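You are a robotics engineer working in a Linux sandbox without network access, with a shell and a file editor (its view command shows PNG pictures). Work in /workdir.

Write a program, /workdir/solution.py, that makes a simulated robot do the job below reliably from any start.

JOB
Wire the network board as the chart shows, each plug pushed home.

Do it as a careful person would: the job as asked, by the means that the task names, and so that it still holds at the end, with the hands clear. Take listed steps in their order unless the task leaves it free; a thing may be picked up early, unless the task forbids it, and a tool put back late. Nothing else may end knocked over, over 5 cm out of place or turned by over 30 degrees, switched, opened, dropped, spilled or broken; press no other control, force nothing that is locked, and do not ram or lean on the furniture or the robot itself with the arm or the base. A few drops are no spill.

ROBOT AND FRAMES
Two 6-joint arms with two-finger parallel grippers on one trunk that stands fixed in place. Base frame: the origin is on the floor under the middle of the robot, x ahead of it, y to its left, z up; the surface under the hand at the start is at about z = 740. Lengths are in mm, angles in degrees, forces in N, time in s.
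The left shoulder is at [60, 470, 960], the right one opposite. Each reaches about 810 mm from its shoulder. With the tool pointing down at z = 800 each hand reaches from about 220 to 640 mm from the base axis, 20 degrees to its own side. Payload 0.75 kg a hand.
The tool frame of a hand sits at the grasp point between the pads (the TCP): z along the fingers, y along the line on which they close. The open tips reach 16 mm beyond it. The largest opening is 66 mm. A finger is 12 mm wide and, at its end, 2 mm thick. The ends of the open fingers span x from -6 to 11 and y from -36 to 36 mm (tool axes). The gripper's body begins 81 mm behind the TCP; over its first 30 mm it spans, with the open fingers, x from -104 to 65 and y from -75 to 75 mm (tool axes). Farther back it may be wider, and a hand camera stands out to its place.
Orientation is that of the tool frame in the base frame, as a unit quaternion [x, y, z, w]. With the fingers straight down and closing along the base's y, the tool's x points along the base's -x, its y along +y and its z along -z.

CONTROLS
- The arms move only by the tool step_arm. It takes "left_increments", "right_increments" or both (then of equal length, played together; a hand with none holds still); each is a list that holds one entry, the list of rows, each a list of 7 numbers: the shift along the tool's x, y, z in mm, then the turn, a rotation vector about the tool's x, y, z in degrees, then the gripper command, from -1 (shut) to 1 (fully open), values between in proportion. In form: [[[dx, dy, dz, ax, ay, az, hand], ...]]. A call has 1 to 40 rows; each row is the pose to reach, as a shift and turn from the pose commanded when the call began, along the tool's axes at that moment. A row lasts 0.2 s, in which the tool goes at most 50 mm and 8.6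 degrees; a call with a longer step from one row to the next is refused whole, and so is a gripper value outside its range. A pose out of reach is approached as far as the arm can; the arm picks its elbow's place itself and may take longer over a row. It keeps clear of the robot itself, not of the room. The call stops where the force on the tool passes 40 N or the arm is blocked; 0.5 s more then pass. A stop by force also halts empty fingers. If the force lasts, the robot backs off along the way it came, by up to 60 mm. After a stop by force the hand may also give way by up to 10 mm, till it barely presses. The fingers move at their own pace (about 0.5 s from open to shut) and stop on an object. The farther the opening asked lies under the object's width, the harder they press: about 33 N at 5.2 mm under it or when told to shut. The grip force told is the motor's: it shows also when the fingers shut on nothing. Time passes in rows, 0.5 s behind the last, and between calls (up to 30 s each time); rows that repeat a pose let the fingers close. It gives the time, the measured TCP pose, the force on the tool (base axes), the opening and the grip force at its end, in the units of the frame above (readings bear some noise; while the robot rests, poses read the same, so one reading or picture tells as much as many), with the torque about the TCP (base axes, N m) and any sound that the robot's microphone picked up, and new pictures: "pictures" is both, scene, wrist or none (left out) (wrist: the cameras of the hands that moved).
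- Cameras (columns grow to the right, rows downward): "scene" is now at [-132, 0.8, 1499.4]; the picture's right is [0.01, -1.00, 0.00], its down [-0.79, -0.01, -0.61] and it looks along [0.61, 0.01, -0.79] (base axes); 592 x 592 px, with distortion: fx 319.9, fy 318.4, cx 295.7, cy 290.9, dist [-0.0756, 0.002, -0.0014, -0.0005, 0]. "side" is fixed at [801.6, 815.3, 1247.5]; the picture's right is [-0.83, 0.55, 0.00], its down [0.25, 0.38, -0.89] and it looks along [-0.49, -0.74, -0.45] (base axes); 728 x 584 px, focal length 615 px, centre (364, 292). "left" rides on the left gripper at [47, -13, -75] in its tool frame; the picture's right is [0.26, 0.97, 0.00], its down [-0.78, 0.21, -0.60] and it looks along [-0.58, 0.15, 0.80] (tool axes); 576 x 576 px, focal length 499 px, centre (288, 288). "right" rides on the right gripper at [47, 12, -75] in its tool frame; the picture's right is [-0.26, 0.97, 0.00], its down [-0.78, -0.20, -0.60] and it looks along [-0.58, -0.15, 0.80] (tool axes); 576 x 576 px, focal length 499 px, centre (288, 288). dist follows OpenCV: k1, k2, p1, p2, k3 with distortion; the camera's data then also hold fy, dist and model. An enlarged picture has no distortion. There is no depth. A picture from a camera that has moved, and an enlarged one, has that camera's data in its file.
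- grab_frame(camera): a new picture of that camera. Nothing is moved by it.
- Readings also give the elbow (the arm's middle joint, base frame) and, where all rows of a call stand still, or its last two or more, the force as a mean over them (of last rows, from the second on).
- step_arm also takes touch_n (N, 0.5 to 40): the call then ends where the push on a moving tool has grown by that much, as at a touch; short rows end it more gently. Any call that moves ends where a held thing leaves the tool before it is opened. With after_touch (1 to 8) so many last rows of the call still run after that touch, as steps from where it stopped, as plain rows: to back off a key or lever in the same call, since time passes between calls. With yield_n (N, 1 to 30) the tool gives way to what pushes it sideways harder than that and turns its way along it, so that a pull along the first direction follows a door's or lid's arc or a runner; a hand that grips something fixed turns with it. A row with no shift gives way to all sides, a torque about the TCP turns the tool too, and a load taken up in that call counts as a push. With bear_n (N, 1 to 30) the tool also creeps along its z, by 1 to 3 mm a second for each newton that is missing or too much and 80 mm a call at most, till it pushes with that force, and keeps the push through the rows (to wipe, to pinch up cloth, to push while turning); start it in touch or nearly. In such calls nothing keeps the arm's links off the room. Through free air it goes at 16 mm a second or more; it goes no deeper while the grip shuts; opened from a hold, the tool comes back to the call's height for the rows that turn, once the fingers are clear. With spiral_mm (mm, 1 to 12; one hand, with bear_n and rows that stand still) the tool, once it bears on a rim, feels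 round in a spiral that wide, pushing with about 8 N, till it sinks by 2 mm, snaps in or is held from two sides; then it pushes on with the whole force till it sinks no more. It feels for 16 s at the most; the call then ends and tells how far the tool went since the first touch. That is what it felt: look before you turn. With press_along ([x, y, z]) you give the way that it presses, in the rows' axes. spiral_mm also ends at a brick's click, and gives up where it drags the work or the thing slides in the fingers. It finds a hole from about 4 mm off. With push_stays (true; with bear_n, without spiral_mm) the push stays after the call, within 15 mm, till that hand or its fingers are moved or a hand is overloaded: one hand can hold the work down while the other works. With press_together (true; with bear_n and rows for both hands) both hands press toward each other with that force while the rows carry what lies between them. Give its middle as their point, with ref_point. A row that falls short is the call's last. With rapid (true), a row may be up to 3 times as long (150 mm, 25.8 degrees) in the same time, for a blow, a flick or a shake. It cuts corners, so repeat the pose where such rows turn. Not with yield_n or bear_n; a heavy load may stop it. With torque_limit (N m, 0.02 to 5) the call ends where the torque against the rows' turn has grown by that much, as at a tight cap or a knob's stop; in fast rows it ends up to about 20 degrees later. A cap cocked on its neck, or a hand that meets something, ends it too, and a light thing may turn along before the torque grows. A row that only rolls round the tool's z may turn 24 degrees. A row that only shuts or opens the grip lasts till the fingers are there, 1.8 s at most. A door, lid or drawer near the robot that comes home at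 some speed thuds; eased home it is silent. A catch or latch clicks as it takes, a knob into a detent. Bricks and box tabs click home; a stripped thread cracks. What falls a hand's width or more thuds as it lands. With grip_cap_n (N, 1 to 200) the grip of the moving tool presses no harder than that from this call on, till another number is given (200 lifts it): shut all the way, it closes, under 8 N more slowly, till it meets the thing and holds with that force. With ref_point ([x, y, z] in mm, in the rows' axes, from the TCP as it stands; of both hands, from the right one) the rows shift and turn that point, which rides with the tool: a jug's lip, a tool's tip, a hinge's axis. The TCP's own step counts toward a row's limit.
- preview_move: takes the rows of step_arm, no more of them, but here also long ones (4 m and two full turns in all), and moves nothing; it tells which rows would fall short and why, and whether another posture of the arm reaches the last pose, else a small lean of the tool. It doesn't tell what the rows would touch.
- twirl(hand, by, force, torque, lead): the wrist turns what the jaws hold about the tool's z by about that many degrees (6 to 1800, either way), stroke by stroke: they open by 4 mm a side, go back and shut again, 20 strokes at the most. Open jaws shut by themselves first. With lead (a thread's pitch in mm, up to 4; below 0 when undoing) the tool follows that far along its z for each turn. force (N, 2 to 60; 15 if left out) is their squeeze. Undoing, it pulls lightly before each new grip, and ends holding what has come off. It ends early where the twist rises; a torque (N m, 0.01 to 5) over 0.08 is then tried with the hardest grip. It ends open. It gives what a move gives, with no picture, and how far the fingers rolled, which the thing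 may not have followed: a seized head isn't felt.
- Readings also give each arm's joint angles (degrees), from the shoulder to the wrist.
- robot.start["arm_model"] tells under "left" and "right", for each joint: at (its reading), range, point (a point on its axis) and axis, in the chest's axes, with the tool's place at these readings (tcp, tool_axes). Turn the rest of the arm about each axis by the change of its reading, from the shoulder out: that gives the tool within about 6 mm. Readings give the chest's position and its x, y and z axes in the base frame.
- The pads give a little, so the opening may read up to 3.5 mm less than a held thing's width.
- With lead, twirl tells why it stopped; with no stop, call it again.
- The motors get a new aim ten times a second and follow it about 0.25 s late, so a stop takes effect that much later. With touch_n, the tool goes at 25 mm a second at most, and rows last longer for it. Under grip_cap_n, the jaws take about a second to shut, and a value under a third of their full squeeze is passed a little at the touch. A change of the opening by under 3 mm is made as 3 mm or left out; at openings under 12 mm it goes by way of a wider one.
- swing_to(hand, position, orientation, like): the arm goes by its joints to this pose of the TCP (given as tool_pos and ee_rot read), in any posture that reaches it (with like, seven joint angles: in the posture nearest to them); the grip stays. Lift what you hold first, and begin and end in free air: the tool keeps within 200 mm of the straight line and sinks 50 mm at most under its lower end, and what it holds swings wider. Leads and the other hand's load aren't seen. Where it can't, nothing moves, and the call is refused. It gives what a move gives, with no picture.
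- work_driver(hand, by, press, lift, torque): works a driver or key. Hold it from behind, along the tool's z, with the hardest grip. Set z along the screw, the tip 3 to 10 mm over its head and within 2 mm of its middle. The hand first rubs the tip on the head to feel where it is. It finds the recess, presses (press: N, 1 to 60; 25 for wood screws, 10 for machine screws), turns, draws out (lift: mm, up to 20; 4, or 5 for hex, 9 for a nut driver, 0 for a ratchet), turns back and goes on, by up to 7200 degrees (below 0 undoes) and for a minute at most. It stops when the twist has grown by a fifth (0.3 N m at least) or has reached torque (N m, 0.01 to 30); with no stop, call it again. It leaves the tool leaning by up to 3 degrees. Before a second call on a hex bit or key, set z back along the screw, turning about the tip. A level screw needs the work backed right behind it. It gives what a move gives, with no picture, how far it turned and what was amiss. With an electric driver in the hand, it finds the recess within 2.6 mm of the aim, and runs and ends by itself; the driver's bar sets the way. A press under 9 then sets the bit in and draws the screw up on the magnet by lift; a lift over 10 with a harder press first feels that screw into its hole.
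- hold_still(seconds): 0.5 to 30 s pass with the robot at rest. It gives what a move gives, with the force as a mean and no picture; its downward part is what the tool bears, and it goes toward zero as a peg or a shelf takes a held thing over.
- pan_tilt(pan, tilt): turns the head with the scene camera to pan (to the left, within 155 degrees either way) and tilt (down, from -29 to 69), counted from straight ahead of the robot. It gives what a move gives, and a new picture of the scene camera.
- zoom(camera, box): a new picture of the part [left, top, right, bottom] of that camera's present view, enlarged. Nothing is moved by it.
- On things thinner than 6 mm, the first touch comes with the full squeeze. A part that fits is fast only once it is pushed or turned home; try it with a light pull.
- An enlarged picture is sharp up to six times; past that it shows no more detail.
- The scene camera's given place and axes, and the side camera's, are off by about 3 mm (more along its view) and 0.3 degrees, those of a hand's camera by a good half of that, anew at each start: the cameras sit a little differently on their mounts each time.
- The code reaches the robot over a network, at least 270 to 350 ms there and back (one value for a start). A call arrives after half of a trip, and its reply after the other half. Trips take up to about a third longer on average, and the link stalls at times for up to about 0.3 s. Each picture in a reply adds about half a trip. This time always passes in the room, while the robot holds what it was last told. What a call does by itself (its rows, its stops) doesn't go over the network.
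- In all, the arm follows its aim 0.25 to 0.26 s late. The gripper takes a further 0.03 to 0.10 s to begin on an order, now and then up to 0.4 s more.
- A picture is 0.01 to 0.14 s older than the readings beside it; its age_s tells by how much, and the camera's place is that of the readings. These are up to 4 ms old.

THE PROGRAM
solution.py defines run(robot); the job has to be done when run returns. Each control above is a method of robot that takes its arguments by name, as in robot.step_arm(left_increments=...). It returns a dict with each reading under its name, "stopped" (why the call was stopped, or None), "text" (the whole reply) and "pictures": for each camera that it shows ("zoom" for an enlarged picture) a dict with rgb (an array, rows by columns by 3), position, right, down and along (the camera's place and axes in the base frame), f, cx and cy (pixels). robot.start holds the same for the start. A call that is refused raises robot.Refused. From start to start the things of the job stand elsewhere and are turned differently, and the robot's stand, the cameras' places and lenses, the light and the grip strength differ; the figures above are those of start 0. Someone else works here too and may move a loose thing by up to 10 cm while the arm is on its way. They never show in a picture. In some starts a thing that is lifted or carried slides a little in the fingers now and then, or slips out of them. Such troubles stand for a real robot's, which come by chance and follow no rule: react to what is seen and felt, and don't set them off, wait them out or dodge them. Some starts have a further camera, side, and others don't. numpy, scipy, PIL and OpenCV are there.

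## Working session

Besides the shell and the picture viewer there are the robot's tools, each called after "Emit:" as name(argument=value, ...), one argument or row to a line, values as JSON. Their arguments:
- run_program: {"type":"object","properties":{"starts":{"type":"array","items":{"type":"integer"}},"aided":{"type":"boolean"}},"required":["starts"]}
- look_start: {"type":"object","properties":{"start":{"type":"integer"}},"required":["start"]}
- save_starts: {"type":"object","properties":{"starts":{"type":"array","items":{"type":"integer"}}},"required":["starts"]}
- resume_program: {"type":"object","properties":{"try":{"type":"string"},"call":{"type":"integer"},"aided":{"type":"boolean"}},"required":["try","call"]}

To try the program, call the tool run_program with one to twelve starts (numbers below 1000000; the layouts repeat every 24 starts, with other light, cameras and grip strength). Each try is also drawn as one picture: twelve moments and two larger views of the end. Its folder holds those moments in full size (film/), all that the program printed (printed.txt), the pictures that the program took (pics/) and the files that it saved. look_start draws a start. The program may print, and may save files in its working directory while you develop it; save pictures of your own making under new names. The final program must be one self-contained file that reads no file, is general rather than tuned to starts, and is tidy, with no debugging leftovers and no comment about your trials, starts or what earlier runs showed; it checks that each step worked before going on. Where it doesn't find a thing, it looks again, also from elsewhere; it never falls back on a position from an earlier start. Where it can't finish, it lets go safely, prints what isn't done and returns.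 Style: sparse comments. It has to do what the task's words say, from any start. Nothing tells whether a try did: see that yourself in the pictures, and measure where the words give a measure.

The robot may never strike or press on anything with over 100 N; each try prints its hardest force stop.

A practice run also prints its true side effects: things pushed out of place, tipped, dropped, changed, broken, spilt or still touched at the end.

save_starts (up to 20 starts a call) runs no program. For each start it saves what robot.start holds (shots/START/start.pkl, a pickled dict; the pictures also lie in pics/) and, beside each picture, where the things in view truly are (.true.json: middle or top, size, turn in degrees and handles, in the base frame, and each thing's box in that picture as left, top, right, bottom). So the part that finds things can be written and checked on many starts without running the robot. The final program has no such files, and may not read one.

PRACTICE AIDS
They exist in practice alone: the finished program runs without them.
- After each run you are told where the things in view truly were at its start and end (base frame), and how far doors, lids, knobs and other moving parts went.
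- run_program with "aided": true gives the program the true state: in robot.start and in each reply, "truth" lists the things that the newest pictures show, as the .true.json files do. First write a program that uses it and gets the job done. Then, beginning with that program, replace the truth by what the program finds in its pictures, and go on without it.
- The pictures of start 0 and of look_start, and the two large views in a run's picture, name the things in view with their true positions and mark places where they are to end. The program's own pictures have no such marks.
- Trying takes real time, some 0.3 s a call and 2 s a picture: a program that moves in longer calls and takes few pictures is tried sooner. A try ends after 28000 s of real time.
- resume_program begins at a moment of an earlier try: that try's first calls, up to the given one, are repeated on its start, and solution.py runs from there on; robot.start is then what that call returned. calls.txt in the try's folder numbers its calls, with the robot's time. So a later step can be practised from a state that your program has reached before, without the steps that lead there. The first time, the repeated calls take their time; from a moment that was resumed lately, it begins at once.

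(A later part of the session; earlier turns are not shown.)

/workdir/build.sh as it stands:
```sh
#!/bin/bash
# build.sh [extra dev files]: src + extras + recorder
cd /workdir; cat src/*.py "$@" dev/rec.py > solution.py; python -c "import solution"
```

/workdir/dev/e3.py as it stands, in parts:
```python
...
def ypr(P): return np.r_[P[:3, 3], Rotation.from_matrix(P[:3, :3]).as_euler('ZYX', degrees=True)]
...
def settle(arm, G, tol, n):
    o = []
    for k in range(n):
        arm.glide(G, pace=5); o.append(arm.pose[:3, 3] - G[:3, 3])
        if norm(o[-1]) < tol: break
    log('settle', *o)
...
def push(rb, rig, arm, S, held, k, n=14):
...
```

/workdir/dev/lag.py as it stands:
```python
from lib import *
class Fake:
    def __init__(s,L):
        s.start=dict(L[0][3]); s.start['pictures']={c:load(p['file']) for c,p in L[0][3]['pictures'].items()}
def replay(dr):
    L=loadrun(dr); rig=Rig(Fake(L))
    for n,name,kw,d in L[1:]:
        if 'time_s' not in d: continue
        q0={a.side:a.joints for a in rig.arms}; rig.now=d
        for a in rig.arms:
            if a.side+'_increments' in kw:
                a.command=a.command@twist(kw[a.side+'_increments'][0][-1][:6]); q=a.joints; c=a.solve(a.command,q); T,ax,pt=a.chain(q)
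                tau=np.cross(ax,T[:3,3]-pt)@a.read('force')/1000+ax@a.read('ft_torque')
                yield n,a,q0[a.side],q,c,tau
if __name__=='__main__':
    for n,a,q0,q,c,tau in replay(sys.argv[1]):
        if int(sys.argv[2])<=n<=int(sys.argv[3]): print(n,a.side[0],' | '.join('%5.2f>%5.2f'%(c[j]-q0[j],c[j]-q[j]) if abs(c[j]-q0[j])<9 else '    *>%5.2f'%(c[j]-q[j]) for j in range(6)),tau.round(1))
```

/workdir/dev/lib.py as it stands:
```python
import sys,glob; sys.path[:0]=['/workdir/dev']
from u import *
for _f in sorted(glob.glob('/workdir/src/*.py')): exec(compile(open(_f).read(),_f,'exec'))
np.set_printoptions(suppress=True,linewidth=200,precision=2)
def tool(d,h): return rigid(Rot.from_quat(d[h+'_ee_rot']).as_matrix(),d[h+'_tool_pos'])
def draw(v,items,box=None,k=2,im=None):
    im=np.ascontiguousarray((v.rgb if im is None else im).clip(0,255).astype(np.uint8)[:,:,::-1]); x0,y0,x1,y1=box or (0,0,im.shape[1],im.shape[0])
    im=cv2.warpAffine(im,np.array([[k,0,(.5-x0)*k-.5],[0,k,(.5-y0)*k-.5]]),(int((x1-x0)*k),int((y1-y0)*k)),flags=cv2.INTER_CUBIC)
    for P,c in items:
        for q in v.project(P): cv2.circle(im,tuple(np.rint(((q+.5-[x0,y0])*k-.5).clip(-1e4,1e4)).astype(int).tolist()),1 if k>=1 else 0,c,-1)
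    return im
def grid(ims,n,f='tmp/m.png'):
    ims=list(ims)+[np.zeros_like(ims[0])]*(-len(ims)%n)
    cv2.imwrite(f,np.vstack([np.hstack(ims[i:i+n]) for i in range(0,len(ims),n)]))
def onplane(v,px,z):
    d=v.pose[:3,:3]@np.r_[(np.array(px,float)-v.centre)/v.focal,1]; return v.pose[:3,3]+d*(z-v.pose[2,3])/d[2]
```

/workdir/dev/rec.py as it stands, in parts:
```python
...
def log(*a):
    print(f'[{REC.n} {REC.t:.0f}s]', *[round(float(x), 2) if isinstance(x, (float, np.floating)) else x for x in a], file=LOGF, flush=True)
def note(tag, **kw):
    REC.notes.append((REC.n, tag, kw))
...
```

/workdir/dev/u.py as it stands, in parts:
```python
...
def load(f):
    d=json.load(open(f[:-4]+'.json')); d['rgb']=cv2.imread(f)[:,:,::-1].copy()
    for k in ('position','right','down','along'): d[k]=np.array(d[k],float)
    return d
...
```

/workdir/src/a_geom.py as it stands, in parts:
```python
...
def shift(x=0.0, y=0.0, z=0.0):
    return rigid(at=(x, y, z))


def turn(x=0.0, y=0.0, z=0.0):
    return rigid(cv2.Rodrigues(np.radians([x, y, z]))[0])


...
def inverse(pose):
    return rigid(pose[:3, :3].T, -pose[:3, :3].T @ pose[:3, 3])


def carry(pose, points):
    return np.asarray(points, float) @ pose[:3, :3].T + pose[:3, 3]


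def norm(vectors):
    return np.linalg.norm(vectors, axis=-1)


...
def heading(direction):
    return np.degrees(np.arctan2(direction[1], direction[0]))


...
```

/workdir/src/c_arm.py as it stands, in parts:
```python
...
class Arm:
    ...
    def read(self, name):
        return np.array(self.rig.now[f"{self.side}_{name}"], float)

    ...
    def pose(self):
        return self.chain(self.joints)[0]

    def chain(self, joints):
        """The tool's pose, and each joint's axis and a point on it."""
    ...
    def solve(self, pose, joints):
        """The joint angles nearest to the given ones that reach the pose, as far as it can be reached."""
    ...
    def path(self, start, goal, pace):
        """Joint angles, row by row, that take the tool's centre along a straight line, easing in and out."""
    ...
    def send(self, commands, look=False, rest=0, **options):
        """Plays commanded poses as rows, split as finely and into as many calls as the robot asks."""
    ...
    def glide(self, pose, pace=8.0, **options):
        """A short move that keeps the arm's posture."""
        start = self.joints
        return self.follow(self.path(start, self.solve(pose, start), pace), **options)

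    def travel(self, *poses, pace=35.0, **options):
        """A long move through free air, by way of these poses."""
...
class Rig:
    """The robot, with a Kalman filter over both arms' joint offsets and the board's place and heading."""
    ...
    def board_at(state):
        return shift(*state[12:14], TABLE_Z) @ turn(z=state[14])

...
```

View /workdir/tmp/m.png

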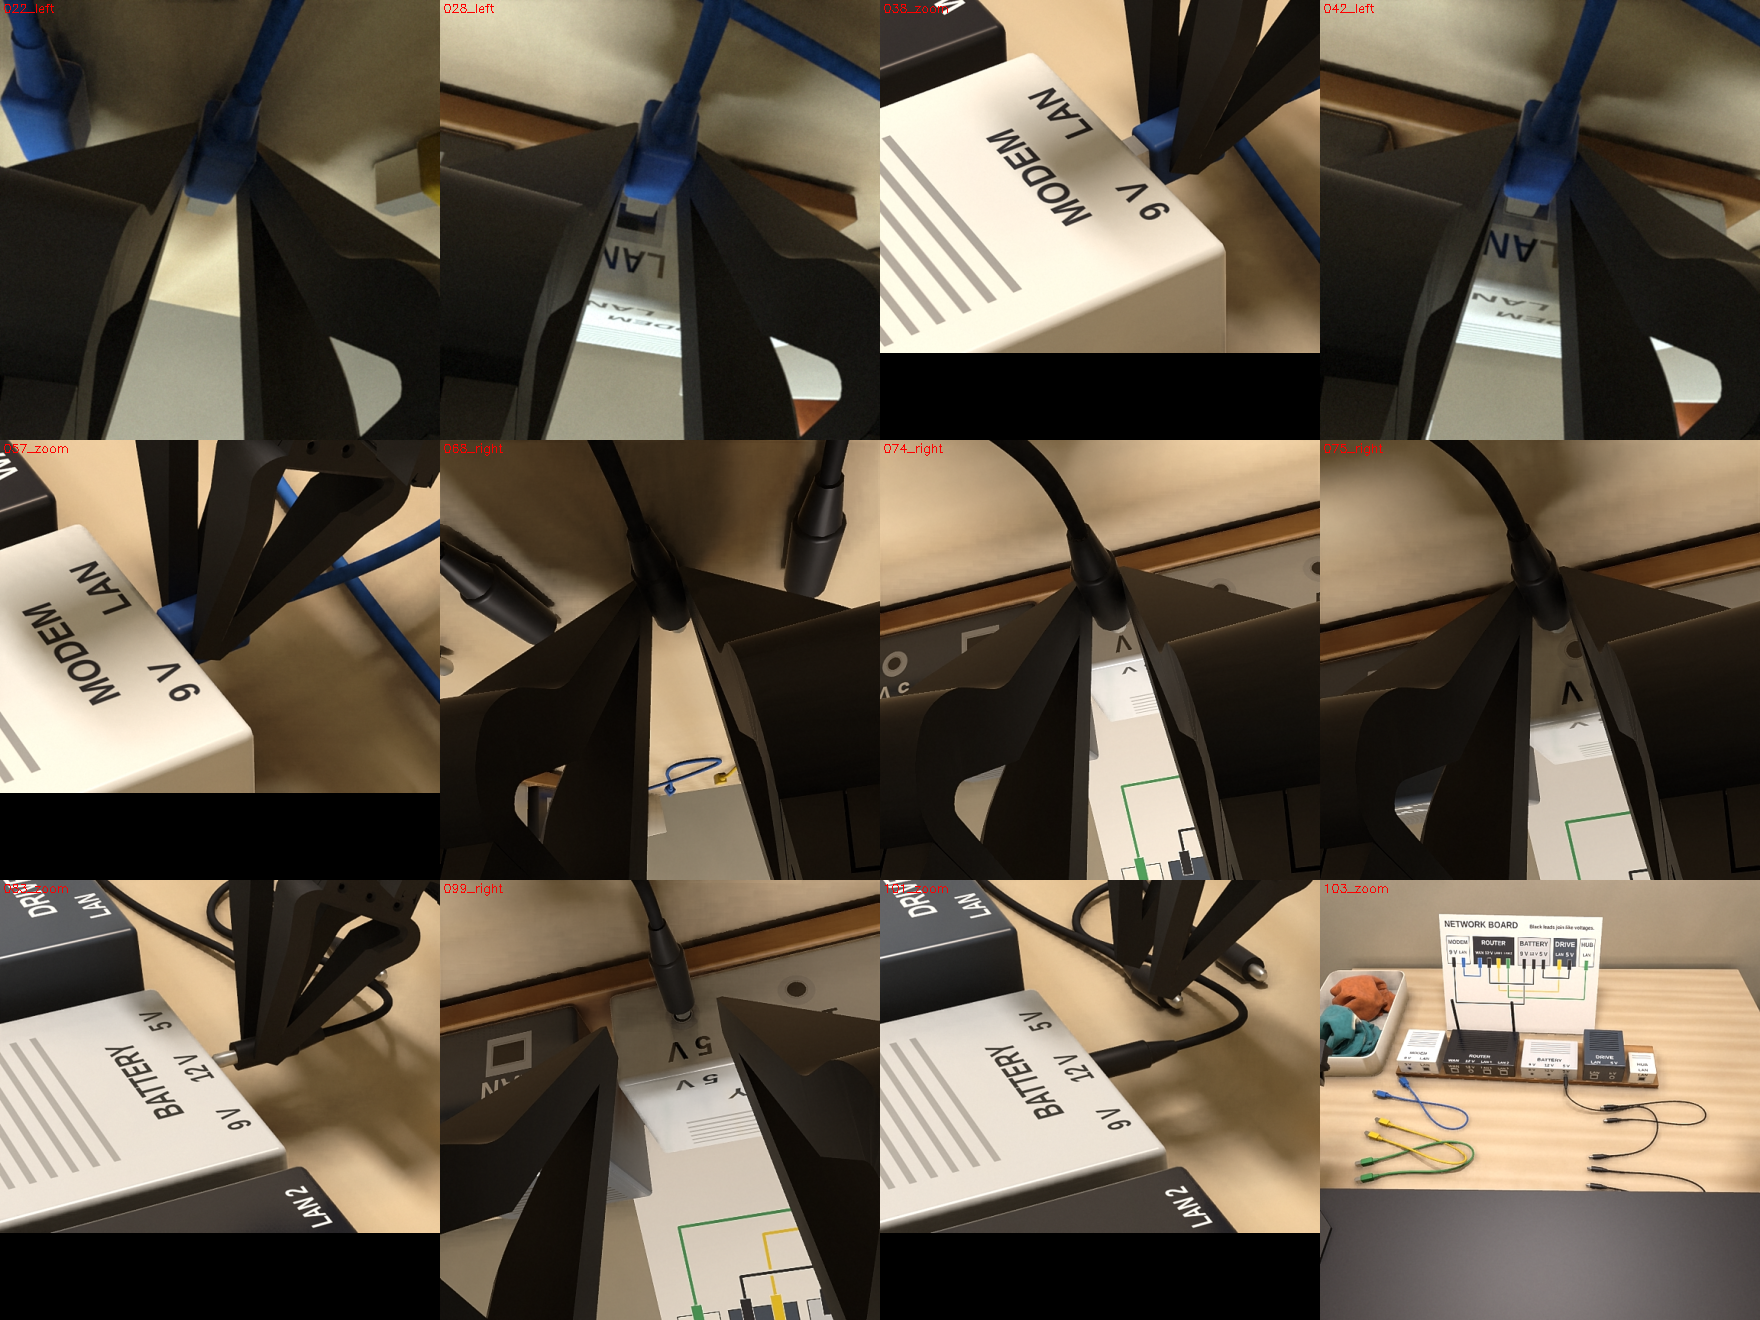

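```bash
cd /workdir
cat > solution.py <<'E'
import numpy as np
def run(robot):
    def show(r): print(r['text'].replace('\n',' | ').split('| right_tool')[0][:330], '||', [l for l in r['text'].split('\n') if not l.startswith(('time_s','left','right','chest','head'))])
    print(robot.start.keys()); show(robot.start)
    d=[-.866,0,.5]
    r=robot.step_arm(left_increments=[[[0,0,0,0,0,0,-1]]*5],bear_n=12,spiral_mm=4,press_along=d,pictures='wrist'); show(r)
    r=robot.hold_still(seconds=1); show(r)
    robot.zoom(camera='left',box=[180,150,380,350])
    r=robot.step_arm(left_increments=[[[0,0,0,0,0,0,0]]*4],pictures='wrist'); show(r)
E
python - <<'E'
import json,collections
c=collections.Counter()
for s in range(24):
    for t in json.load(open(f'/workdir/shots/{s}/pics/000_scene.true.json'))['things']:
        if t['name']=='network plug': c[tuple(t['foot_top_z'])]+=1
print(c)
E
sed -n 22,30p runs/007_start0/calls.txt | cut -c1-150
```

```text
Counter({(740.0, 755.0): 139, (740.0, 756.0): 5})
22 83.2 s step_arm
23 84.2 s step_arm
24 85.3 s step_arm
25 86.3 s step_arm
26 86.7 s zoom
27 88.3 s step_arm
28 89.7 s step_arm
29 91.1 s step_arm
30 92.8 s step_arm
```

Emit:
resume_program(
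  try="007_start0",
  call=25,
  aided=true,
)

```text
start 0: the program ran to its end; ended at 98 s after 4 calls; force stops 0; side effects: none; picture: runs/008_start0/film.png
truly, at the start (base frame, mm): network board middle [573.0, 51.0, 815.0], turned -91.0 degrees; blue network lead middle [466.0, 281.0, 751.0]; network plug middle [435.0, 409.0, 747.0], turned 36.0 degrees; network plug middle [475.0, 414.0, 747.0], turned 30.0 degrees; yellow network lead middle [318.0, 265.0, 753.0]; network plug middle [348.0, 394.0, 747.0], turned 10.0 degrees; network plug middle [386.0, 380.0, 747.0], turned 1.0 degrees; green network lead middle [291.0, 258.0, 746.0]; network plug middle [242.0, 380.0, 748.0], turned 46.0 degrees; network plug middle [281.0, 391.0, 747.0], turned 49.0 degrees; black power lead middle [337.0, -278.0, 743.0]; power plug middle [323.0, -148.0, 745.0], turned 0.0 degrees; power plug middle [363.0, -148.0, 745.0], turned 0.0 degrees; black power lead middle [227.0, -236.0, 742.0]; power plug middle [229.0, -105.0, 745.0], turned -7.0 degrees; power plug middle [269.0, -110.0, 745.0], turned -7.0 degrees
truly, at the end (base frame, mm): network board middle [582.0, 52.0, 815.0], turned -92.0 degrees; blue network lead middle [435.0, 285.0, 744.0]; network plug middle [494.0, 400.0, 749.0], turned -28.0 degrees; network plug middle [471.0, 411.0, 751.0], turned -9.0 degrees; yellow network lead middle [318.0, 265.0, 753.0]; network plug middle [348.0, 394.0, 747.0], turned 10.0 degrees; network plug middle [386.0, 380.0, 747.0], turned 1.0 degrees; green network lead middle [291.0, 258.0, 746.0]; network plug middle [242.0, 380.0, 748.0], turned 46.0 degrees; network plug middle [281.0, 391.0, 747.0], turned 49.0 degrees;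 black power lead middle [337.0, -278.0, 743.0]; power plug middle [323.0, -148.0, 745.0], turned 0.0 degrees; power plug middle [363.0, -148.0, 745.0], turned 0.0 degrees; black power lead middle [227.0, -236.0, 742.0]; power plug middle [229.0, -105.0, 745.0], turned -7.0 degrees; power plug middle [269.0, -110.0, 745.0], turned -7.0 degrees
dict_keys(['stopped', 'text', 'time_s', 'left_tool_pos', 'left_ee_rot', 'left_force', 'left_ft_torque', 'left_opening', 'left_gripper_force', 'left_joint angles', 'left_elbow', 'right_tool_pos', 'right_ee_rot', 'right_force', 'right_ft_torque', 'right_opening', 'right_gripper_force', 'right_joint angles', 'right_elbow', "left joints allow a turn about the tool's z of", 'chest position', 'chest axes', 'head pan, tilt', 'truth', 'pictures', 'arm_model'])
time_s: 86.3 | left_tool_pos: [476.9, 303.5, 786.0] | left_ee_rot: [-0.017, 0.972, 0.001, 0.236] | left_force: [-0.9, 2.0, 0.1] | left_ft_torque: [-0.04, -0.02, -0.03] | left_opening: 11.8 | left_gripper_force: 32.8 | left_joint angles: [27.4, 26.2, 0.0, 116.8, -45.5, 17.9, 70.7] | left_elbow: [225.0, 385.0, 1203.0]  || []
time_s: 93.1 | left_tool_pos: [496.3, 301.3, 793.9] | left_ee_rot: [-0.008, 0.977, -0.001, 0.213] | left_force: [0.3, 0.4, 0.0] | left_mean force: [-11.2, 1.42, 0.49] | left_ft_torque: [-0.01, -0.07, -0.06] | left_opening: 11.8 | left_gripper_force: 32.7 | left_joint angles: [25.6, 27.5, 0.0, 110.6, -28.7, 22.1, 51.3] | left_elb || ['the left tool went since the first touch: [15.9, 1.0, 5.7]', 'stopped in row 5 (left hand): it sank and bears again, or is held from two sides; the commanded pose is now the measured one']
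time_s: 95.2 | left_tool_pos: [496.2, 301.3, 793.9] | left_ee_rot: [-0.008, 0.977, -0.001, 0.213] | left_force: [-0.3, 0.0, -0.6] | left_mean force: [-0.35, 0.36, -0.13] | left_ft_torque: [0.0, -0.07, -0.02] | left_opening: 11.8 | left_gripper_force: 32.3 | left_joint angles: [25.6, 27.5, 0.0, 110.6, -28.7, 22.2, 51.3] | left_el || []
time_s: 97.3 | left_tool_pos: [497.6, 301.9, 794.4] | left_ee_rot: [-0.008, 0.976, 0.001, 0.216] | left_force: [0.7, -0.4, 0.9] | left_mean force: [1.54, -0.2, 0.42] | left_ft_torque: [0.05, 0.07, -0.02] | left_opening: 32.8 | left_gripper_force: 0.0 | left_joint angles: [25.6, 27.5, 0.0, 110.6, -29.8, 22.0, 52.3] | left_elbow:  || []
```

```bash
cd /workdir; ls runs/008_start0/film runs/008_start0/pics; python - <<'E'
import pickle
L=pickle.load(open('/workdir/runs/007_start0/log.pkl','rb'))
for n,nm,kw,d in L:
    if d.get('truth') and n in(0,14,15,17,18,26,29,40,42,43,44,79):
        T=d['truth']; i=[i for i,t in enumerate(T) if t['name']=='blue network lead']
        if i: print(n,[(t['centre'],t.get('yaw'),t.get('tilt'),t.get('foot_top_z',t.get('top_z'))) for t in T[i[0]:i[0]+3]],[(t['centre'],t['yaw']) for t in T if t['name']=='network board'])
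    if d.get('truth') and n in (50,51,54,55,62,65,73,75,76): print(n,[(t['centre'],t.get('yaw'),t.get('tilt'),t.get('foot_top_z')) for t in d['truth'] if t['name']=='power plug' and t['centre'][0]>340])
E
```

```text
runs/008_start0/film:
00_0s.png
01_9s.png
02_23s.png
03_34s.png
04_42s.png
05_49s.png
06_62s.png
07_68s.png
08_73s.png
09_78s.png
10_93s.png
11_98s.png

runs/008_start0/pics:
039_left.json
039_left.png
042_zoom.json
042_zoom.png
043_left.json
043_left.png
0 [([466.0, 281.0, 751.0], None, None, 769.0), ([435.0, 409.0, 747.0], 36.0, 90, [740.0, 755.0]), ([475.0, 414.0, 747.0], 30.0, 90, [740.0, 755.0])] [([573.0, 51.0, 815.0], -91.0)]
14 [([466.0, 281.0, 752.0], None, None, 769.0), ([436.0, 409.0, 748.0], -3.0, 90, [740.0, 755.0]), ([475.0, 414.0, 747.0], 30.0, 90, [740.0, 755.0])] [([573.0, 51.0, 815.0], -91.0)]
15 [([466.0, 281.0, 764.0], None, None, 788.0), ([432.0, 410.0, 788.0], -148.0, 90, [780.0, 795.0]), ([475.0, 414.0, 747.0], 47.0, 90, [740.0, 755.0])] [([573.0, 51.0, 815.0], -91.0)]
17 [([408.0, 263.0, 762.0], None, None, 808.0), ([448.0, 305.0, 807.0], -178.0, 88, [798.0, 815.0]), ([475.0, 411.0, 749.0], -15.0, 90, [740.0, 757.0])] [([573.0, 51.0, 815.0], -91.0)]
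18 [([412.0, 265.0, 753.0], None, None, 775.0), ([471.0, 301.0, 774.0], -175.0, 88, [765.0, 783.0]), ([471.0, 412.0, 750.0], -16.0, 90, [740.0, 760.0])] [([573.0, 51.0, 815.0], -91.0)]
26 [([415.0, 266.0, 754.0], None, None, 776.0), ([479.0, 301.0, 775.0], 178.0, 87, [766.0, 784.0]), ([472.0, 411.0, 750.0], -17.0, 90, [740.0, 759.0])] [([573.0, 51.0, 815.0], -91.0)]
29 [([416.0, 266.0, 754.0], None, None, 775.0), ([483.0, 300.0, 774.0], 177.0, 87, [765.0, 783.0]), ([473.0, 411.0, 750.0], -17.0, 90, [740.0, 759.0])] [([573.0, 51.0, 815.0], -91.0)]
40 [([424.0, 267.0, 751.0], None, None, 769.0), ([508.0, 296.0, 769.0], 44.0, 91, [761.0, 777.0]), ([471.0, 410.0, 750.0], -16.0, 90, [740.0, 760.0])] [([587.0, 50.0, 815.0], -93.0)]
42 [([424.0, 266.0, 752.0], None, None, 769.0), ([508.0, 296.0, 769.0], 61.0, 90, [762.0, 777.0]), ([471.0, 410.0, 750.0], -16.0, 90, [740.0, 760.0])] [([587.0, 50.0, 815.0], -93.0)]
43 [([423.0, 268.0, 744.0], None, None, 753.0), ([508.0, 306.0, 758.0], -72.0, 102, [743.0, 773.0]), ([471.0, 409.0, 750.0], -13.0, 92, [740.0, 761.0])] [([587.0, 50.0, 815.0], -93.0)]
44 [([430.0, 276.0, 744.0], None, None, 749.0), ([511.0, 363.0, 749.0], -48.0, 90, [740.0, 758.0]), ([470.0, 407.0, 750.0], -12.0, 92, [740.0, 761.0])] [([587.0, 50.0, 815.0], -93.0)]
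50 [([360.0, -147.0, 745.0], 1.0, 90, [738.0, 753.0])]
51 [([362.0, -148.0, 790.0], 1.0, 90, [783.0, 798.0])]
54 [([446.0, -48.0, 805.0], -89.0, 90, [797.0, 812.0])]
55 [([474.0, -50.0, 773.0], -90.0, 90, [766.0, 781.0])]
62 [([481.0, -53.0, 772.0], -90.0, 90, [765.0, 780.0])]
65 [([489.0, -53.0, 775.0], -90.0, 90, [768.0, 783.0])]
73 [([494.0, -47.0, 773.0], -91.0, 90, [766.0, 781.0])]
75 [([494.0, -48.0, 773.0], -88.0, 91, [765.0, 781.0])]
76 [([494.0, -48.0, 773.0], -88.0, 91, [765.0, 781.0])]
79 [([430.0, 276.0, 744.0], None, None, 749.0), ([511.0, 363.0, 749.0], -48.0, 90, [740.0, 758.0]), ([470.0, 407.0, 750.0], -12.0, 92, [740.0, 761.0])] [([587.0, 50.0, 815.0], -93.0)]
```

View /workdir/runs/008_start0/film.png

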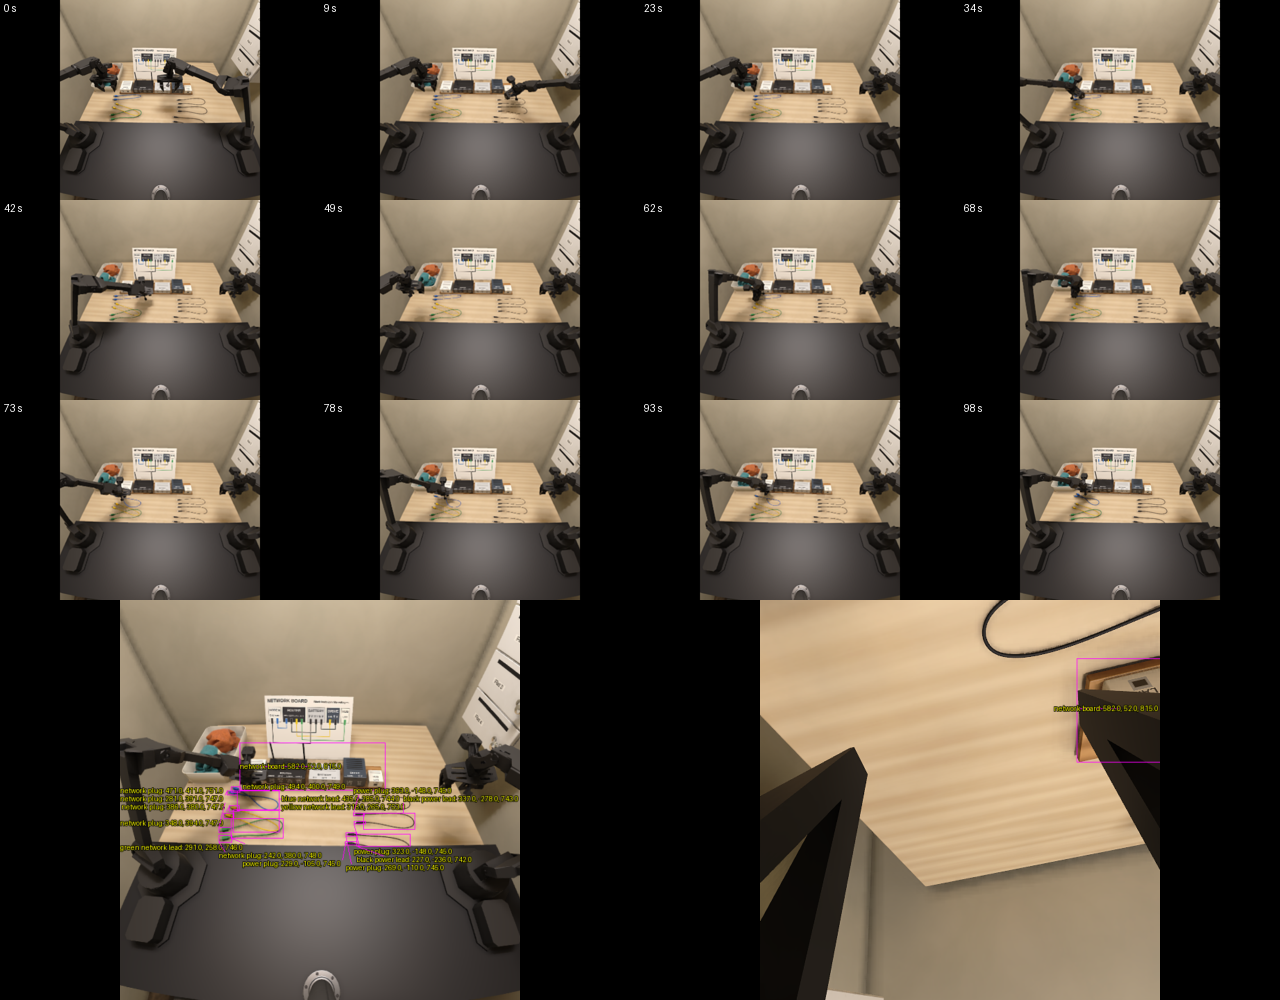

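```bash
cd /workdir
cat > tmp/k.py <<'E'
import sys; sys.path[:0]=['dev']
from lag import *
R={'left':[],'right':[]}
for n,a,q0,q,c,tau in replay('runs/007_start0'):
    if 27<=n<=40 or 63<=n<=72:
        T,ax,pt=a.chain(q); tau=np.cross(ax,T[:3,3]-pt)@a.read('mean force')/1000+ax@a.read('ft_torque'); R[a.side].append(np.r_[c-q,-tau])
for h,r in R.items():
    r=np.array(r); print(h); print(r[[0,3,6,-1]]); print([np.polyfit(r[:,6+j],r[:,j],1).round(2).tolist() for j in range(6)])
E
python tmp/k.py
```

```text
left
[[-0.32  0.24 -0.02 -1.1  -0.34  1.07  0.09 -0.2  -1.44 -0.11 -0.51  0.01]
 [-0.86  0.11 -0.63 -1.57 -0.65  1.18 -1.27 -0.05 -4.49 -0.55 -1.36 -0.01]
 [-1.53  0.41 -1.58 -1.61 -1.13  0.92 -1.72 -0.14 -7.2  -0.96 -2.44 -0.12]
 [-1.4   0.04 -1.02 -1.53 -0.89  0.92 -1.3  -1.09 -5.15 -0.62 -1.8   0.  ]]
[[0.64, -0.35], [0.1, 0.22], [0.25, 0.32], [1.13, -0.85], [0.47, -0.03], [0.63, 1.08]]
right
[[-0.34  0.36 -0.19 -0.4  -0.11  0.08  0.37 -0.41 -1.93 -0.25 -1.3  -0.03]
 [-0.36  0.58 -0.81 -0.37  0.23 -0.01  0.37 -0.44 -2.24 -0.31 -1.46 -0.  ]
 [-1.01  0.43 -0.6  -1.14 -0.32  0.36 -0.66 -0.35 -3.45 -0.7  -2.32 -0.04]
 [-1.83  0.89 -1.4  -1.01 -1.18 -0.39 -1.57  1.39 -5.2  -1.12 -4.31 -0.08]]
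[[0.65, -0.6], [0.16, 0.57], [0.25, -0.01], [0.78, -0.27], [0.46, 0.8], [4.0, 0.22]]
```

```bash
cd /workdir
sed -i 's/shift(\*state\[12:14\], TABLE_Z)/shift(*state[12:14], TABLE_Z + 2)/' src/c_arm.py && sed -i 's/^OFFSET_SPREAD.*/GIVE = np.array([0.65, 0.22, 0.25, 0.9, 0.47, 1.0])  # degrees per newton metre\n&/' src/c_arm.py && cat > dev/e4.py <<'E'
def resume(rb):
    rb.start['pictures'] = {h: rb.grab_frame(camera=h)['pictures'][h] for h in ('left', 'right')}
    return Rig(rb)
def tr(rb, p): return min(([t['centre'], t['tilt'], t['foot_top_z']] for t in rb.truth if 'plug' in t['name']), key=lambda t: norm(t[0] - p)), [(t['centre'], t['yaw']) for t in rb.truth if 'board' in t['name']]
def main(rb):
    rig = resume(rb); arm = rig.left; arm.grip = -1; rig.state[:6] = [0.51, 0.02, 0.25, -0.43, -0.34, -1.41]
    T = arm.pose; tip = T[:3, 3] + [27, 0, -12]; T0 = shift(*tip) @ turn(y=-2.7) @ shift(*-tip) @ T; held = inverse(T0) @ shift(*tip)
    for y, z in ((1.3, 0), (2.6, 0), (0, 0), (1.3, 1.5), (1.3, -1.5)):
        settle(arm, shift(-3, y, z) @ T0, .5, 2); settle(arm, shift(1, y, z) @ T0, .5, 4)
        G = shift(3.5, y, z) @ T0; arm.glide(G); c0 = arm.solve(arm.command, arm.joints - arm.offsets)
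        T, ax, pt = arm.chain(arm.joints); K = GIVE[:, None] * np.cross(ax, tip - pt) / 1000
        o = []
        for F in ((4, 0, 0), (4, 4, 0), (4, 0, 6), (4, -4, 0), (4, 0, -6), (7, 0, 0)):
            arm.send([arm.chain(c0 + K @ F)[0]], rest=1, look=F[0] == 7); o.append((arm.pose @ held)[:3, 3] - tip)
        log(y, z, *o, arm.read('force'), tr(rb, tip))
        arm.send([arm.chain(c0)[0]])
E
./build.sh dev/e3.py dev/e4.py
```

```text
(no output)
```

Emit:
resume_program(
  try="007_start0",
  call=25,
  aided=true,
)

```text
start 0: the program ran to its end; ended at 171 s after 71 calls; force stops 0; side effects: nb blue a is still touched; picture: runs/009_start0/film.png
truly, at the start (base frame, mm): network board middle [573.0, 51.0, 815.0], turned -91.0 degrees; blue network lead middle [466.0, 281.0, 751.0]; network plug middle [435.0, 409.0, 747.0], turned 36.0 degrees; network plug middle [475.0, 414.0, 747.0], turned 30.0 degrees; yellow network lead middle [318.0, 265.0, 753.0]; network plug middle [348.0, 394.0, 747.0], turned 10.0 degrees; network plug middle [386.0, 380.0, 747.0], turned 1.0 degrees; green network lead middle [291.0, 258.0, 746.0]; network plug middle [242.0, 380.0, 748.0], turned 46.0 degrees; network plug middle [281.0, 391.0, 747.0], turned 49.0 degrees; black power lead middle [337.0, -278.0, 743.0]; power plug middle [323.0, -148.0, 745.0], turned 0.0 degrees; power plug middle [363.0, -148.0, 745.0], turned 0.0 degrees; black power lead middle [227.0, -236.0, 742.0]; power plug middle [229.0, -105.0, 745.0], turned -7.0 degrees; power plug middle [269.0, -110.0, 745.0], turned -7.0 degrees
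truly, at the end (base frame, mm): network board middle [575.0, 51.0, 815.0], turned -91.0 degrees; blue network lead middle [416.0, 267.0, 751.0]; network plug middle [486.0, 306.0, 771.0], turned 9.0 degrees; network plug middle [469.0, 410.0, 750.0], turned -17.0 degrees; yellow network lead middle [318.0, 265.0, 753.0]; network plug middle [348.0, 394.0, 747.0], turned 10.0 degrees; network plug middle [386.0, 380.0, 747.0], turned 1.0 degrees; green network lead middle [291.0, 258.0, 746.0]; network plug middle [242.0, 380.0, 748.0], turned 46.0 degrees; network plug middle [281.0, 391.0, 747.0], turned 49.0 degrees; black power lead middle [337.0, -278.0, 743.0]; power plug middle [323.0, -148.0, 745.0], turned 0.0 degrees; power plug middle [363.0, -148.0, 745.0], turned 0.0 degrees; black power lead middle [227.0, -236.0, 742.0]; power plug middle [229.0, -105.0, 745.0], turned -7.0 degrees; power plug middle [269.0, -110.0, 745.0], turned -7.0 degrees
```

```bash
cd /workdir && sed 's/  */ /g' runs/009_start0/log.txt
```

```text
[4 91s] settle [ 1.31 -3.15 1.46] [-0.97 -0.53 -0.24]
[8 95s] settle [0.29 0.82 1.37] [ 0.86 -0.29 0.77] [ 0. 0.34 -0.91] [-1.02 -0.26 -0.92]
[15 103s] 1.3 0 [3.62 1.1 1.62] [3.73 1.34 1.56] [3.72 1.43 1.62] [ 3.83 -1.2 2.02] [3.7 0.16 0.66] [ 4.41 3.79 -0.55] [-7. 1.7 -2.2] ([[484.0, 305.0, 774.0], 90, [766.0, 781.0]], [([573.0, 51.0, 815.0], -91.0)])
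[18 107s] settle [-0.49 -2.74 -0.44] [-1.33 -0.32 0.38]
[22 112s] settle [0.3 1.52 2.27] [0.36 0.51 0.96] [-0.42 -0.27 -0.22] [-0.63 0.43 -1.93]
[29 120s] 2.6 0 [4.7 1.33 0.46] [ 4.91 4.02 -0.05] [ 4.81 4.05 -0.05] [ 5.21 -2.65 1.26] [ 5.11 -0.8 0.21] [ 5.18 -0.81 0.22] [-4.5 -1.3 -0.1] ([[484.0, 301.0, 774.0], 90, [767.0, 782.0]], [([574.0, 51.0, 815.0], -91.0)])
[32 124s] settle [-0.22 1.68 -0.62] [-0.28 0.26 0.46]
[36 128s] settle [-1.31 0.65 1.88] [ 0.55 -0.18 -0.14] [-0.53 -1.25 -1.02] [ 0.77 0.23 -1.12]
[43 136s] 0 0 [5.25 0.62 1.72] [5.26 0.95 1.86] [5.27 1.82 1.71] [ 5.16 -3.1 2.63] [ 5.25 -1.96 2.37] [ 5.76 -1.85 2.63] [-8.1 -0.3 -0.5] ([[485.0, 300.0, 777.0], 91, [769.0, 784.0]], [([574.0, 51.0, 815.0], -91.0)])
[46 141s] settle [-2.41 2.29 -2.22] [-0.25 0.06 -0.33]
[49 144s] settle [0.01 0.04 1.08] [0.21 0.14 1.18] [ 0.09 -0.07 -0.32]
[56 152s] 1.3 1.5 [6.16 0.76 3.48] [6.26 3.11 3.03] [6.57 2.82 3.18] [ 6.34 -2.93 4.13] [ 6.13 -0.29 1.52] [6.53 2.83 0.92] [-8.5 1.4 0.4] ([[486.0, 304.0, 775.0], 90, [767.0, 783.0]], [([574.0, 51.0, 815.0], -91.0)])
[59 156s] settle [-2.49 -1.32 -0.33] [-1.48 -0.72 -0.03]
[63 161s] settle [ 0.45 -0.89 1.67] [ 1.43 -0.9 1.15] [-0.33 0.92 -0.53] [-0.91 1.14 -1.41]
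[70 169s] 1.3 -1.5 [6.47 3.33 0.82] [6.66 5.23 0.21] [6.67 5.9 0.41] [ 6.56 -3.98 2.07] [ 6.49 3.34 -3. ] [ 6.6 4.3 -3.4] [-7.6 2.5 1.2] ([[486.0, 306.0, 771.0], 90, [763.0, 779.0]], [([575.0, 51.0, 815.0], -91.0)])
[71 170s] real 177.44 cpu 1.3
```

```bash
cd /workdir
cat > dev/e5.py <<'E'
def main(rb):
    rig = resume(rb); arm = rig.right; arm.grip = -1; rig.state[6:12] = [-0.31, -0.1, 0.34, 1.29, 0.81, 0.57]
    q = arm.joints - arm.offsets; arm.command = arm.chain(q + np.array([-1.83, 0.89, -1.4, -1.01, -1.18, -0.39]) - [-.1, .1, -.4, -.4, 0, 0])[0]
    T = arm.pose; tip = T[:3, 3] + [22, 0, -13]; held = inverse(T) @ shift(*tip)
    def press(F, look=False):
        q = arm.joints; T, ax, pt = arm.chain(q); K = GIVE[:, None] * np.cross(ax, tip - pt) / 1000
        arm.send([arm.chain(q - arm.offsets + K @ F)[0]], rest=2, look=look)
        log(F, (arm.pose @ held)[:3, 3] - tip, arm.read('mean force'), *(tr(rb, tip) if look else ()))
    press((0, 0, 0)); press((0, 0, 0), True)
    for f in (8, 12, 16, 20, 24, 28, 32, 35):
        press((f, 0, 0)); press((f, 0, 0), True)
    press((0, 0, 0)); press((0, 0, 0), True)
    for f in (-4, -7, -10, -13, -16, -20): press((f, 0, 0), True)
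E
./build.sh dev/e3.py dev/e4.py dev/e5.py
```

```text
(no output)
```

Emit:
resume_program(
  try="007_start0",
  call=72,
  aided=true,
)

```text
start 0: the program ran to its end; ended at 198 s after 15 calls; force stops 0; side effects: none; picture: runs/010_start0/film.png
truly, at the start (base frame, mm): network board middle [573.0, 51.0, 815.0], turned -91.0 degrees; blue network lead middle [466.0, 281.0, 751.0]; network plug middle [435.0, 409.0, 747.0], turned 36.0 degrees; network plug middle [475.0, 414.0, 747.0], turned 30.0 degrees; yellow network lead middle [318.0, 265.0, 753.0]; network plug middle [348.0, 394.0, 747.0], turned 10.0 degrees; network plug middle [386.0, 380.0, 747.0], turned 1.0 degrees; green network lead middle [291.0, 258.0, 746.0]; network plug middle [242.0, 380.0, 748.0], turned 46.0 degrees; network plug middle [281.0, 391.0, 747.0], turned 49.0 degrees; black power lead middle [337.0, -278.0, 743.0]; power plug middle [323.0, -148.0, 745.0], turned 0.0 degrees; power plug middle [363.0, -148.0, 745.0], turned 0.0 degrees; black power lead middle [227.0, -236.0, 742.0]; power plug middle [229.0, -105.0, 745.0], turned -7.0 degrees; power plug middle [269.0, -110.0, 745.0], turned -7.0 degrees
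truly, at the end (base frame, mm): network board middle [672.0, -14.0, 815.0], turned -79.0 degrees; blue network lead middle [430.0, 276.0, 744.0]; network plug middle [511.0, 363.0, 749.0], turned -48.0 degrees; network plug middle [470.0, 407.0, 750.0], turned -12.0 degrees; yellow network lead middle [318.0, 265.0, 753.0]; network plug middle [348.0, 394.0, 747.0], turned 10.0 degrees; network plug middle [386.0, 380.0, 747.0], turned 1.0 degrees; green network lead middle [291.0, 258.0, 746.0]; network plug middle [242.0, 380.0, 748.0], turned 46.0 degrees; network plug middle [281.0, 391.0, 747.0], turned 49.0 degrees; black power lead middle [439.0, -211.0, 753.0]; power plug middle [294.0, -107.0, 746.0], turned 35.0 degrees; power plug middle [607.0, -130.0, 777.0], turned -98.0 degrees; black power lead middle [227.0, -236.0, 742.0]; power plug middle [229.0, -105.0, 745.0], turned -7.0 degrees; power plug middle [269.0, -110.0, 746.0], turned -7.0 degrees
n
    try: _main(REC)
         ~~~~~^^^^^
  File "solution.py", line 671, in main
    press((f, 0, 0)); press((f, 0, 0), True)
    ~~~~~^^^^^^^^^^^
  File "solution.py", line 667, in press
    arm.send([arm.chain(q - arm.offsets + K @ F)[0]], rest=2, look=look)
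    ~~~~~~~~^^^^^^^^^^^^^^^^^^^^^^^^^^^^^^^^^^^^^^^^^^^^^^^^^^^^^^^^^^^^
  File "solution.py", line 467, in send
    raise Setback(f"the {self.side} arm was stopped: {reply['stopped']}")
<run_path>.Setback: the right arm was stopped: stopped in row 4 (right hand): the held thing left the tool; the commanded pose is now the measured one
```

```bash
cd /workdir && sed 's/  */ /g; s/\.0\([],)]\)/\1/g' runs/010_start0/log.txt
```

```text
[3 179s] (0, 0, 0) [-0.31 -0.07 0. ] [-8.05 -8.67 2.29]
[4 180s] (0, 0, 0) [-0.3 -0.01 0. ] [-4.77 -5.3 1.49] [[494, -47, 773], 90, [766, 781]] [([587, 50, 815], -93)]
[5 182s] (8, 0, 0) [-0.01 -0.2 0.4 ] [-7.53 -2.39 -0.7 ]
[6 183s] (8, 0, 0) [ 0.48 -0.53 0.8 ] [-11.58 -6.78 -2.03] [[494, -48, 774], 90, [767, 782]] [([587, 50, 815], -93)]
[7 185s] (12, 0, 0) [ 0.98 -0.69 0.89] [-13.23 -5.67 -2.53]
[8 187s] (12, 0, 0) [ 1.18 -0.75 0.79] [-12.24 -3.04 -2.36] [[495, -48, 774], 90, [767, 782]] [([587, 50, 815], -93)]
[9 188s] (16, 0, 0) [ 7.39 -2.93 1.82] [-13.64 -3.68 -4.38]
[10 190s] (16, 0, 0) [13.17 -5.02 2.82] [-13.5 -4.23 -4.51] [[507, -52, 775], 86, [767, 784]] [([596, 48, 815], -92)]
[11 191s] (20, 0, 0) [ 28.36 -13.14 5.62] [-12.77 -2.43 -6.07]
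[12 193s] (20, 0, 0) [ 43.62 -21.65 6.79] [-11.21 -1.21 -7.04] [[538, -68, 778], 77, [766, 790]] [([618, 36, 815], -88)]
[13 194s] (24, 0, 0) [ 68.6 -44.58 8.22] [-13.34 -3.13 -7.57]
[14 196s] (24, 0, 0) [ 92.15 -68.03 9.45] [-13.86 -2.78 -7.67] [[586, -114, 779], 76, [767, 792]] [([655, -2, 816], -82)]
[15 198s] >> stopped in row 4 (right hand): the held thing left the tool; the commanded pose is now the measured one
[15 198s] Traceback (most recent call last):
 File "solution.py", line 706, in run
 try: _main(REC)
 ~~~~~^^^^^
 File "solution.py", line 671, in main
 press((f, 0, 0)); press((f, 0, 0), True)
 ~~~~~^^^^^^^^^^^
 File "solution.py", line 667, in press
 arm.send([arm.chain(q - arm.offsets + K @ F)[0]], rest=2, look=look)
 ~~~~~~~~^^^^^^^^^^^^^^^^^^^^^^^^^^^^^^^^^^^^^^^^^^^^^^^^^^^^^^^^^^^^
 File "solution.py", line 467, in send
 raise Setback(f"the {self.side} arm was stopped: {reply['stopped']}")
<run_path>.Setback: the right arm was stopped: stopped in row 4 (right hand): the held thing left the tool; the commanded pose is now the measured one

[15 198s] real 63.12 cpu 0.81
```

```bash
cd /workdir
cat > dev/e5.py <<'E'
def main(rb):
    rig = resume(rb); arm = rig.right; arm.grip = -1; rig.state[:] = [0.51, 0.02, 0.25, -0.43, -0.34, -1.41, -0.31, -0.1, 0.34, 1.29, 0.81, 0.57, 516, 53, -3]
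    q = arm.joints - arm.offsets; arm.command = arm.chain(q + np.array([-1.83, 0.89, -1.4, -1.01, -1.18, -0.39]) - [0, .1, -.1, -.4, 0, 0])[0]
    def K(a, held):
        T, ax, pt = a.chain(a.joints); return np.cross(ax, (T @ held)[:3, 3] - pt) / 1000
    def press(a, held, q, F, look=False):
        a.send([a.chain(q - a.offsets + GIVE * (K(a, held) @ F))[0]], rest=3, look=look)
        tip = (a.chain(q)[0] @ held)[:3, 3]; lag = a.solve(a.command, q) + a.offsets - a.joints
        note('k', side=a.side, lag=lag, tau=-K(a, np.eye(4)) @ a.read('mean force') - a.chain(a.joints)[1] @ a.read('ft_torque'))
        log(np.array(F), (a.pose @ held)[:3, 3] - tip, a.read('mean force'), *(tr(rb, tip) + (rig.left.read('force'),) if look else ()))
    T = arm.pose; held = inverse(T) @ shift(*(T[:3, 3] + [22, 0, -13]))
    press(arm, held, arm.joints, (0, 0, 0))
    L = rig.left; L.grip = -1; p = carry(rig.board, (30, 110, 58)); H = shift(*p) @ aim(heading(p - [60, 470, 0]), 35) @ shift(-8, 0, -16)
    L.travel(shift(z=70) @ H, shift(z=8) @ H)
    try: L.glide(shift(z=-20) @ H, pace=3, touch_n=5)
    except Setback: pass
    q = L.joints; log('touch', ypr(L.pose @ inverse(H)), L.pose[:3, 3] - H[:3, 3], L.read('force'))
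    for F in ((0, 0, -10), (0, 0, -20), (0, 0, -28), (0, 8, -28), (0, -8, -28), (8, 0, -28), (-10, 0, -28)): press(L, shift(8, 0, 16), q, F)
    q = arm.joints
    for f in (8, 12, 16, 20, 24, 28, 32, 36):
        press(arm, held, q, (f, 0, 0), True)
    press(arm, held, arm.joints, (0, 0, 0), True); q = arm.joints
    for f in (-4, -8, -12, -16, -20): press(arm, held, q, (f, 0, 0), True)
E
./build.sh dev/e3.py dev/e4.py dev/e5.py
```

```text
(no output)
```

Emit:
resume_program(
  try="007_start0",
  call=72,
  aided=true,
)

```text
start 0: the program ran to its end; ended at 211 s after 19 calls; force stops 0; side effects: nb power1 b is still touched; picture: runs/011_start0/film.png
truly, at the start (base frame, mm): network board middle [573.0, 51.0, 815.0], turned -91.0 degrees; blue network lead middle [466.0, 281.0, 751.0]; network plug middle [435.0, 409.0, 747.0], turned 36.0 degrees; network plug middle [475.0, 414.0, 747.0], turned 30.0 degrees; yellow network lead middle [318.0, 265.0, 753.0]; network plug middle [348.0, 394.0, 747.0], turned 10.0 degrees; network plug middle [386.0, 380.0, 747.0], turned 1.0 degrees; green network lead middle [291.0, 258.0, 746.0]; network plug middle [242.0, 380.0, 748.0], turned 46.0 degrees; network plug middle [281.0, 391.0, 747.0], turned 49.0 degrees; black power lead middle [337.0, -278.0, 743.0]; power plug middle [323.0, -148.0, 745.0], turned 0.0 degrees; power plug middle [363.0, -148.0, 745.0], turned 0.0 degrees; black power lead middle [227.0, -236.0, 742.0]; power plug middle [229.0, -105.0, 745.0], turned -7.0 degrees; power plug middle [269.0, -110.0, 745.0], turned -7.0 degrees
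truly, at the end (base frame, mm): network board middle [587.0, 50.0, 815.0], turned -93.0 degrees; blue network lead middle [430.0, 276.0, 744.0]; network plug middle [511.0, 363.0, 749.0], turned -48.0 degrees; network plug middle [470.0, 407.0, 750.0], turned -12.0 degrees; yellow network lead middle [318.0, 265.0, 753.0]; network plug middle [348.0, 394.0, 747.0], turned 10.0 degrees; network plug middle [386.0, 380.0, 747.0], turned 1.0 degrees; green network lead middle [291.0, 258.0, 746.0]; network plug middle [242.0, 380.0, 748.0], turned 46.0 degrees; network plug middle [281.0, 391.0, 747.0], turned 49.0 degrees; black power lead middle [394.0, -176.0, 750.0]; power plug middle [300.0, -116.0, 746.0], turned 5.0 degrees; power plug middle [497.0, -48.0, 774.0], turned -91.0 degrees; black power lead middle [227.0, -236.0, 742.0]; power plug middle [229.0, -105.0, 745.0], turned -7.0 degrees; power plug middle [269.0, -110.0, 746.0], turned -7.0 degrees
~~~~~^^^^^
  File "solution.py", line 681, in main
    press(arm, held, q, (f, 0, 0), True)
    ~~~~~^^^^^^^^^^^^^^^^^^^^^^^^^^^^^^^
  File "solution.py", line 667, in press
    a.send([a.chain(q - a.offsets + GIVE * (K(a, held) @ F))[0]], rest=3, look=look)
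    ~~~~~~^^^^^^^^^^^^^^^^^^^^^^^^^^^^^^^^^^^^^^^^^^^^^^^^^^^^^^^^^^^^^^^^^^^^^^^^^^
  File "solution.py", line 467, in send
    raise Setback(f"the {self.side} arm was stopped: {reply['stopped']}")
<run_path>.Setback: the right arm was stopped: stopped in row 3 (right hand): the arm was blocked; the commanded pose is now the measured one
```

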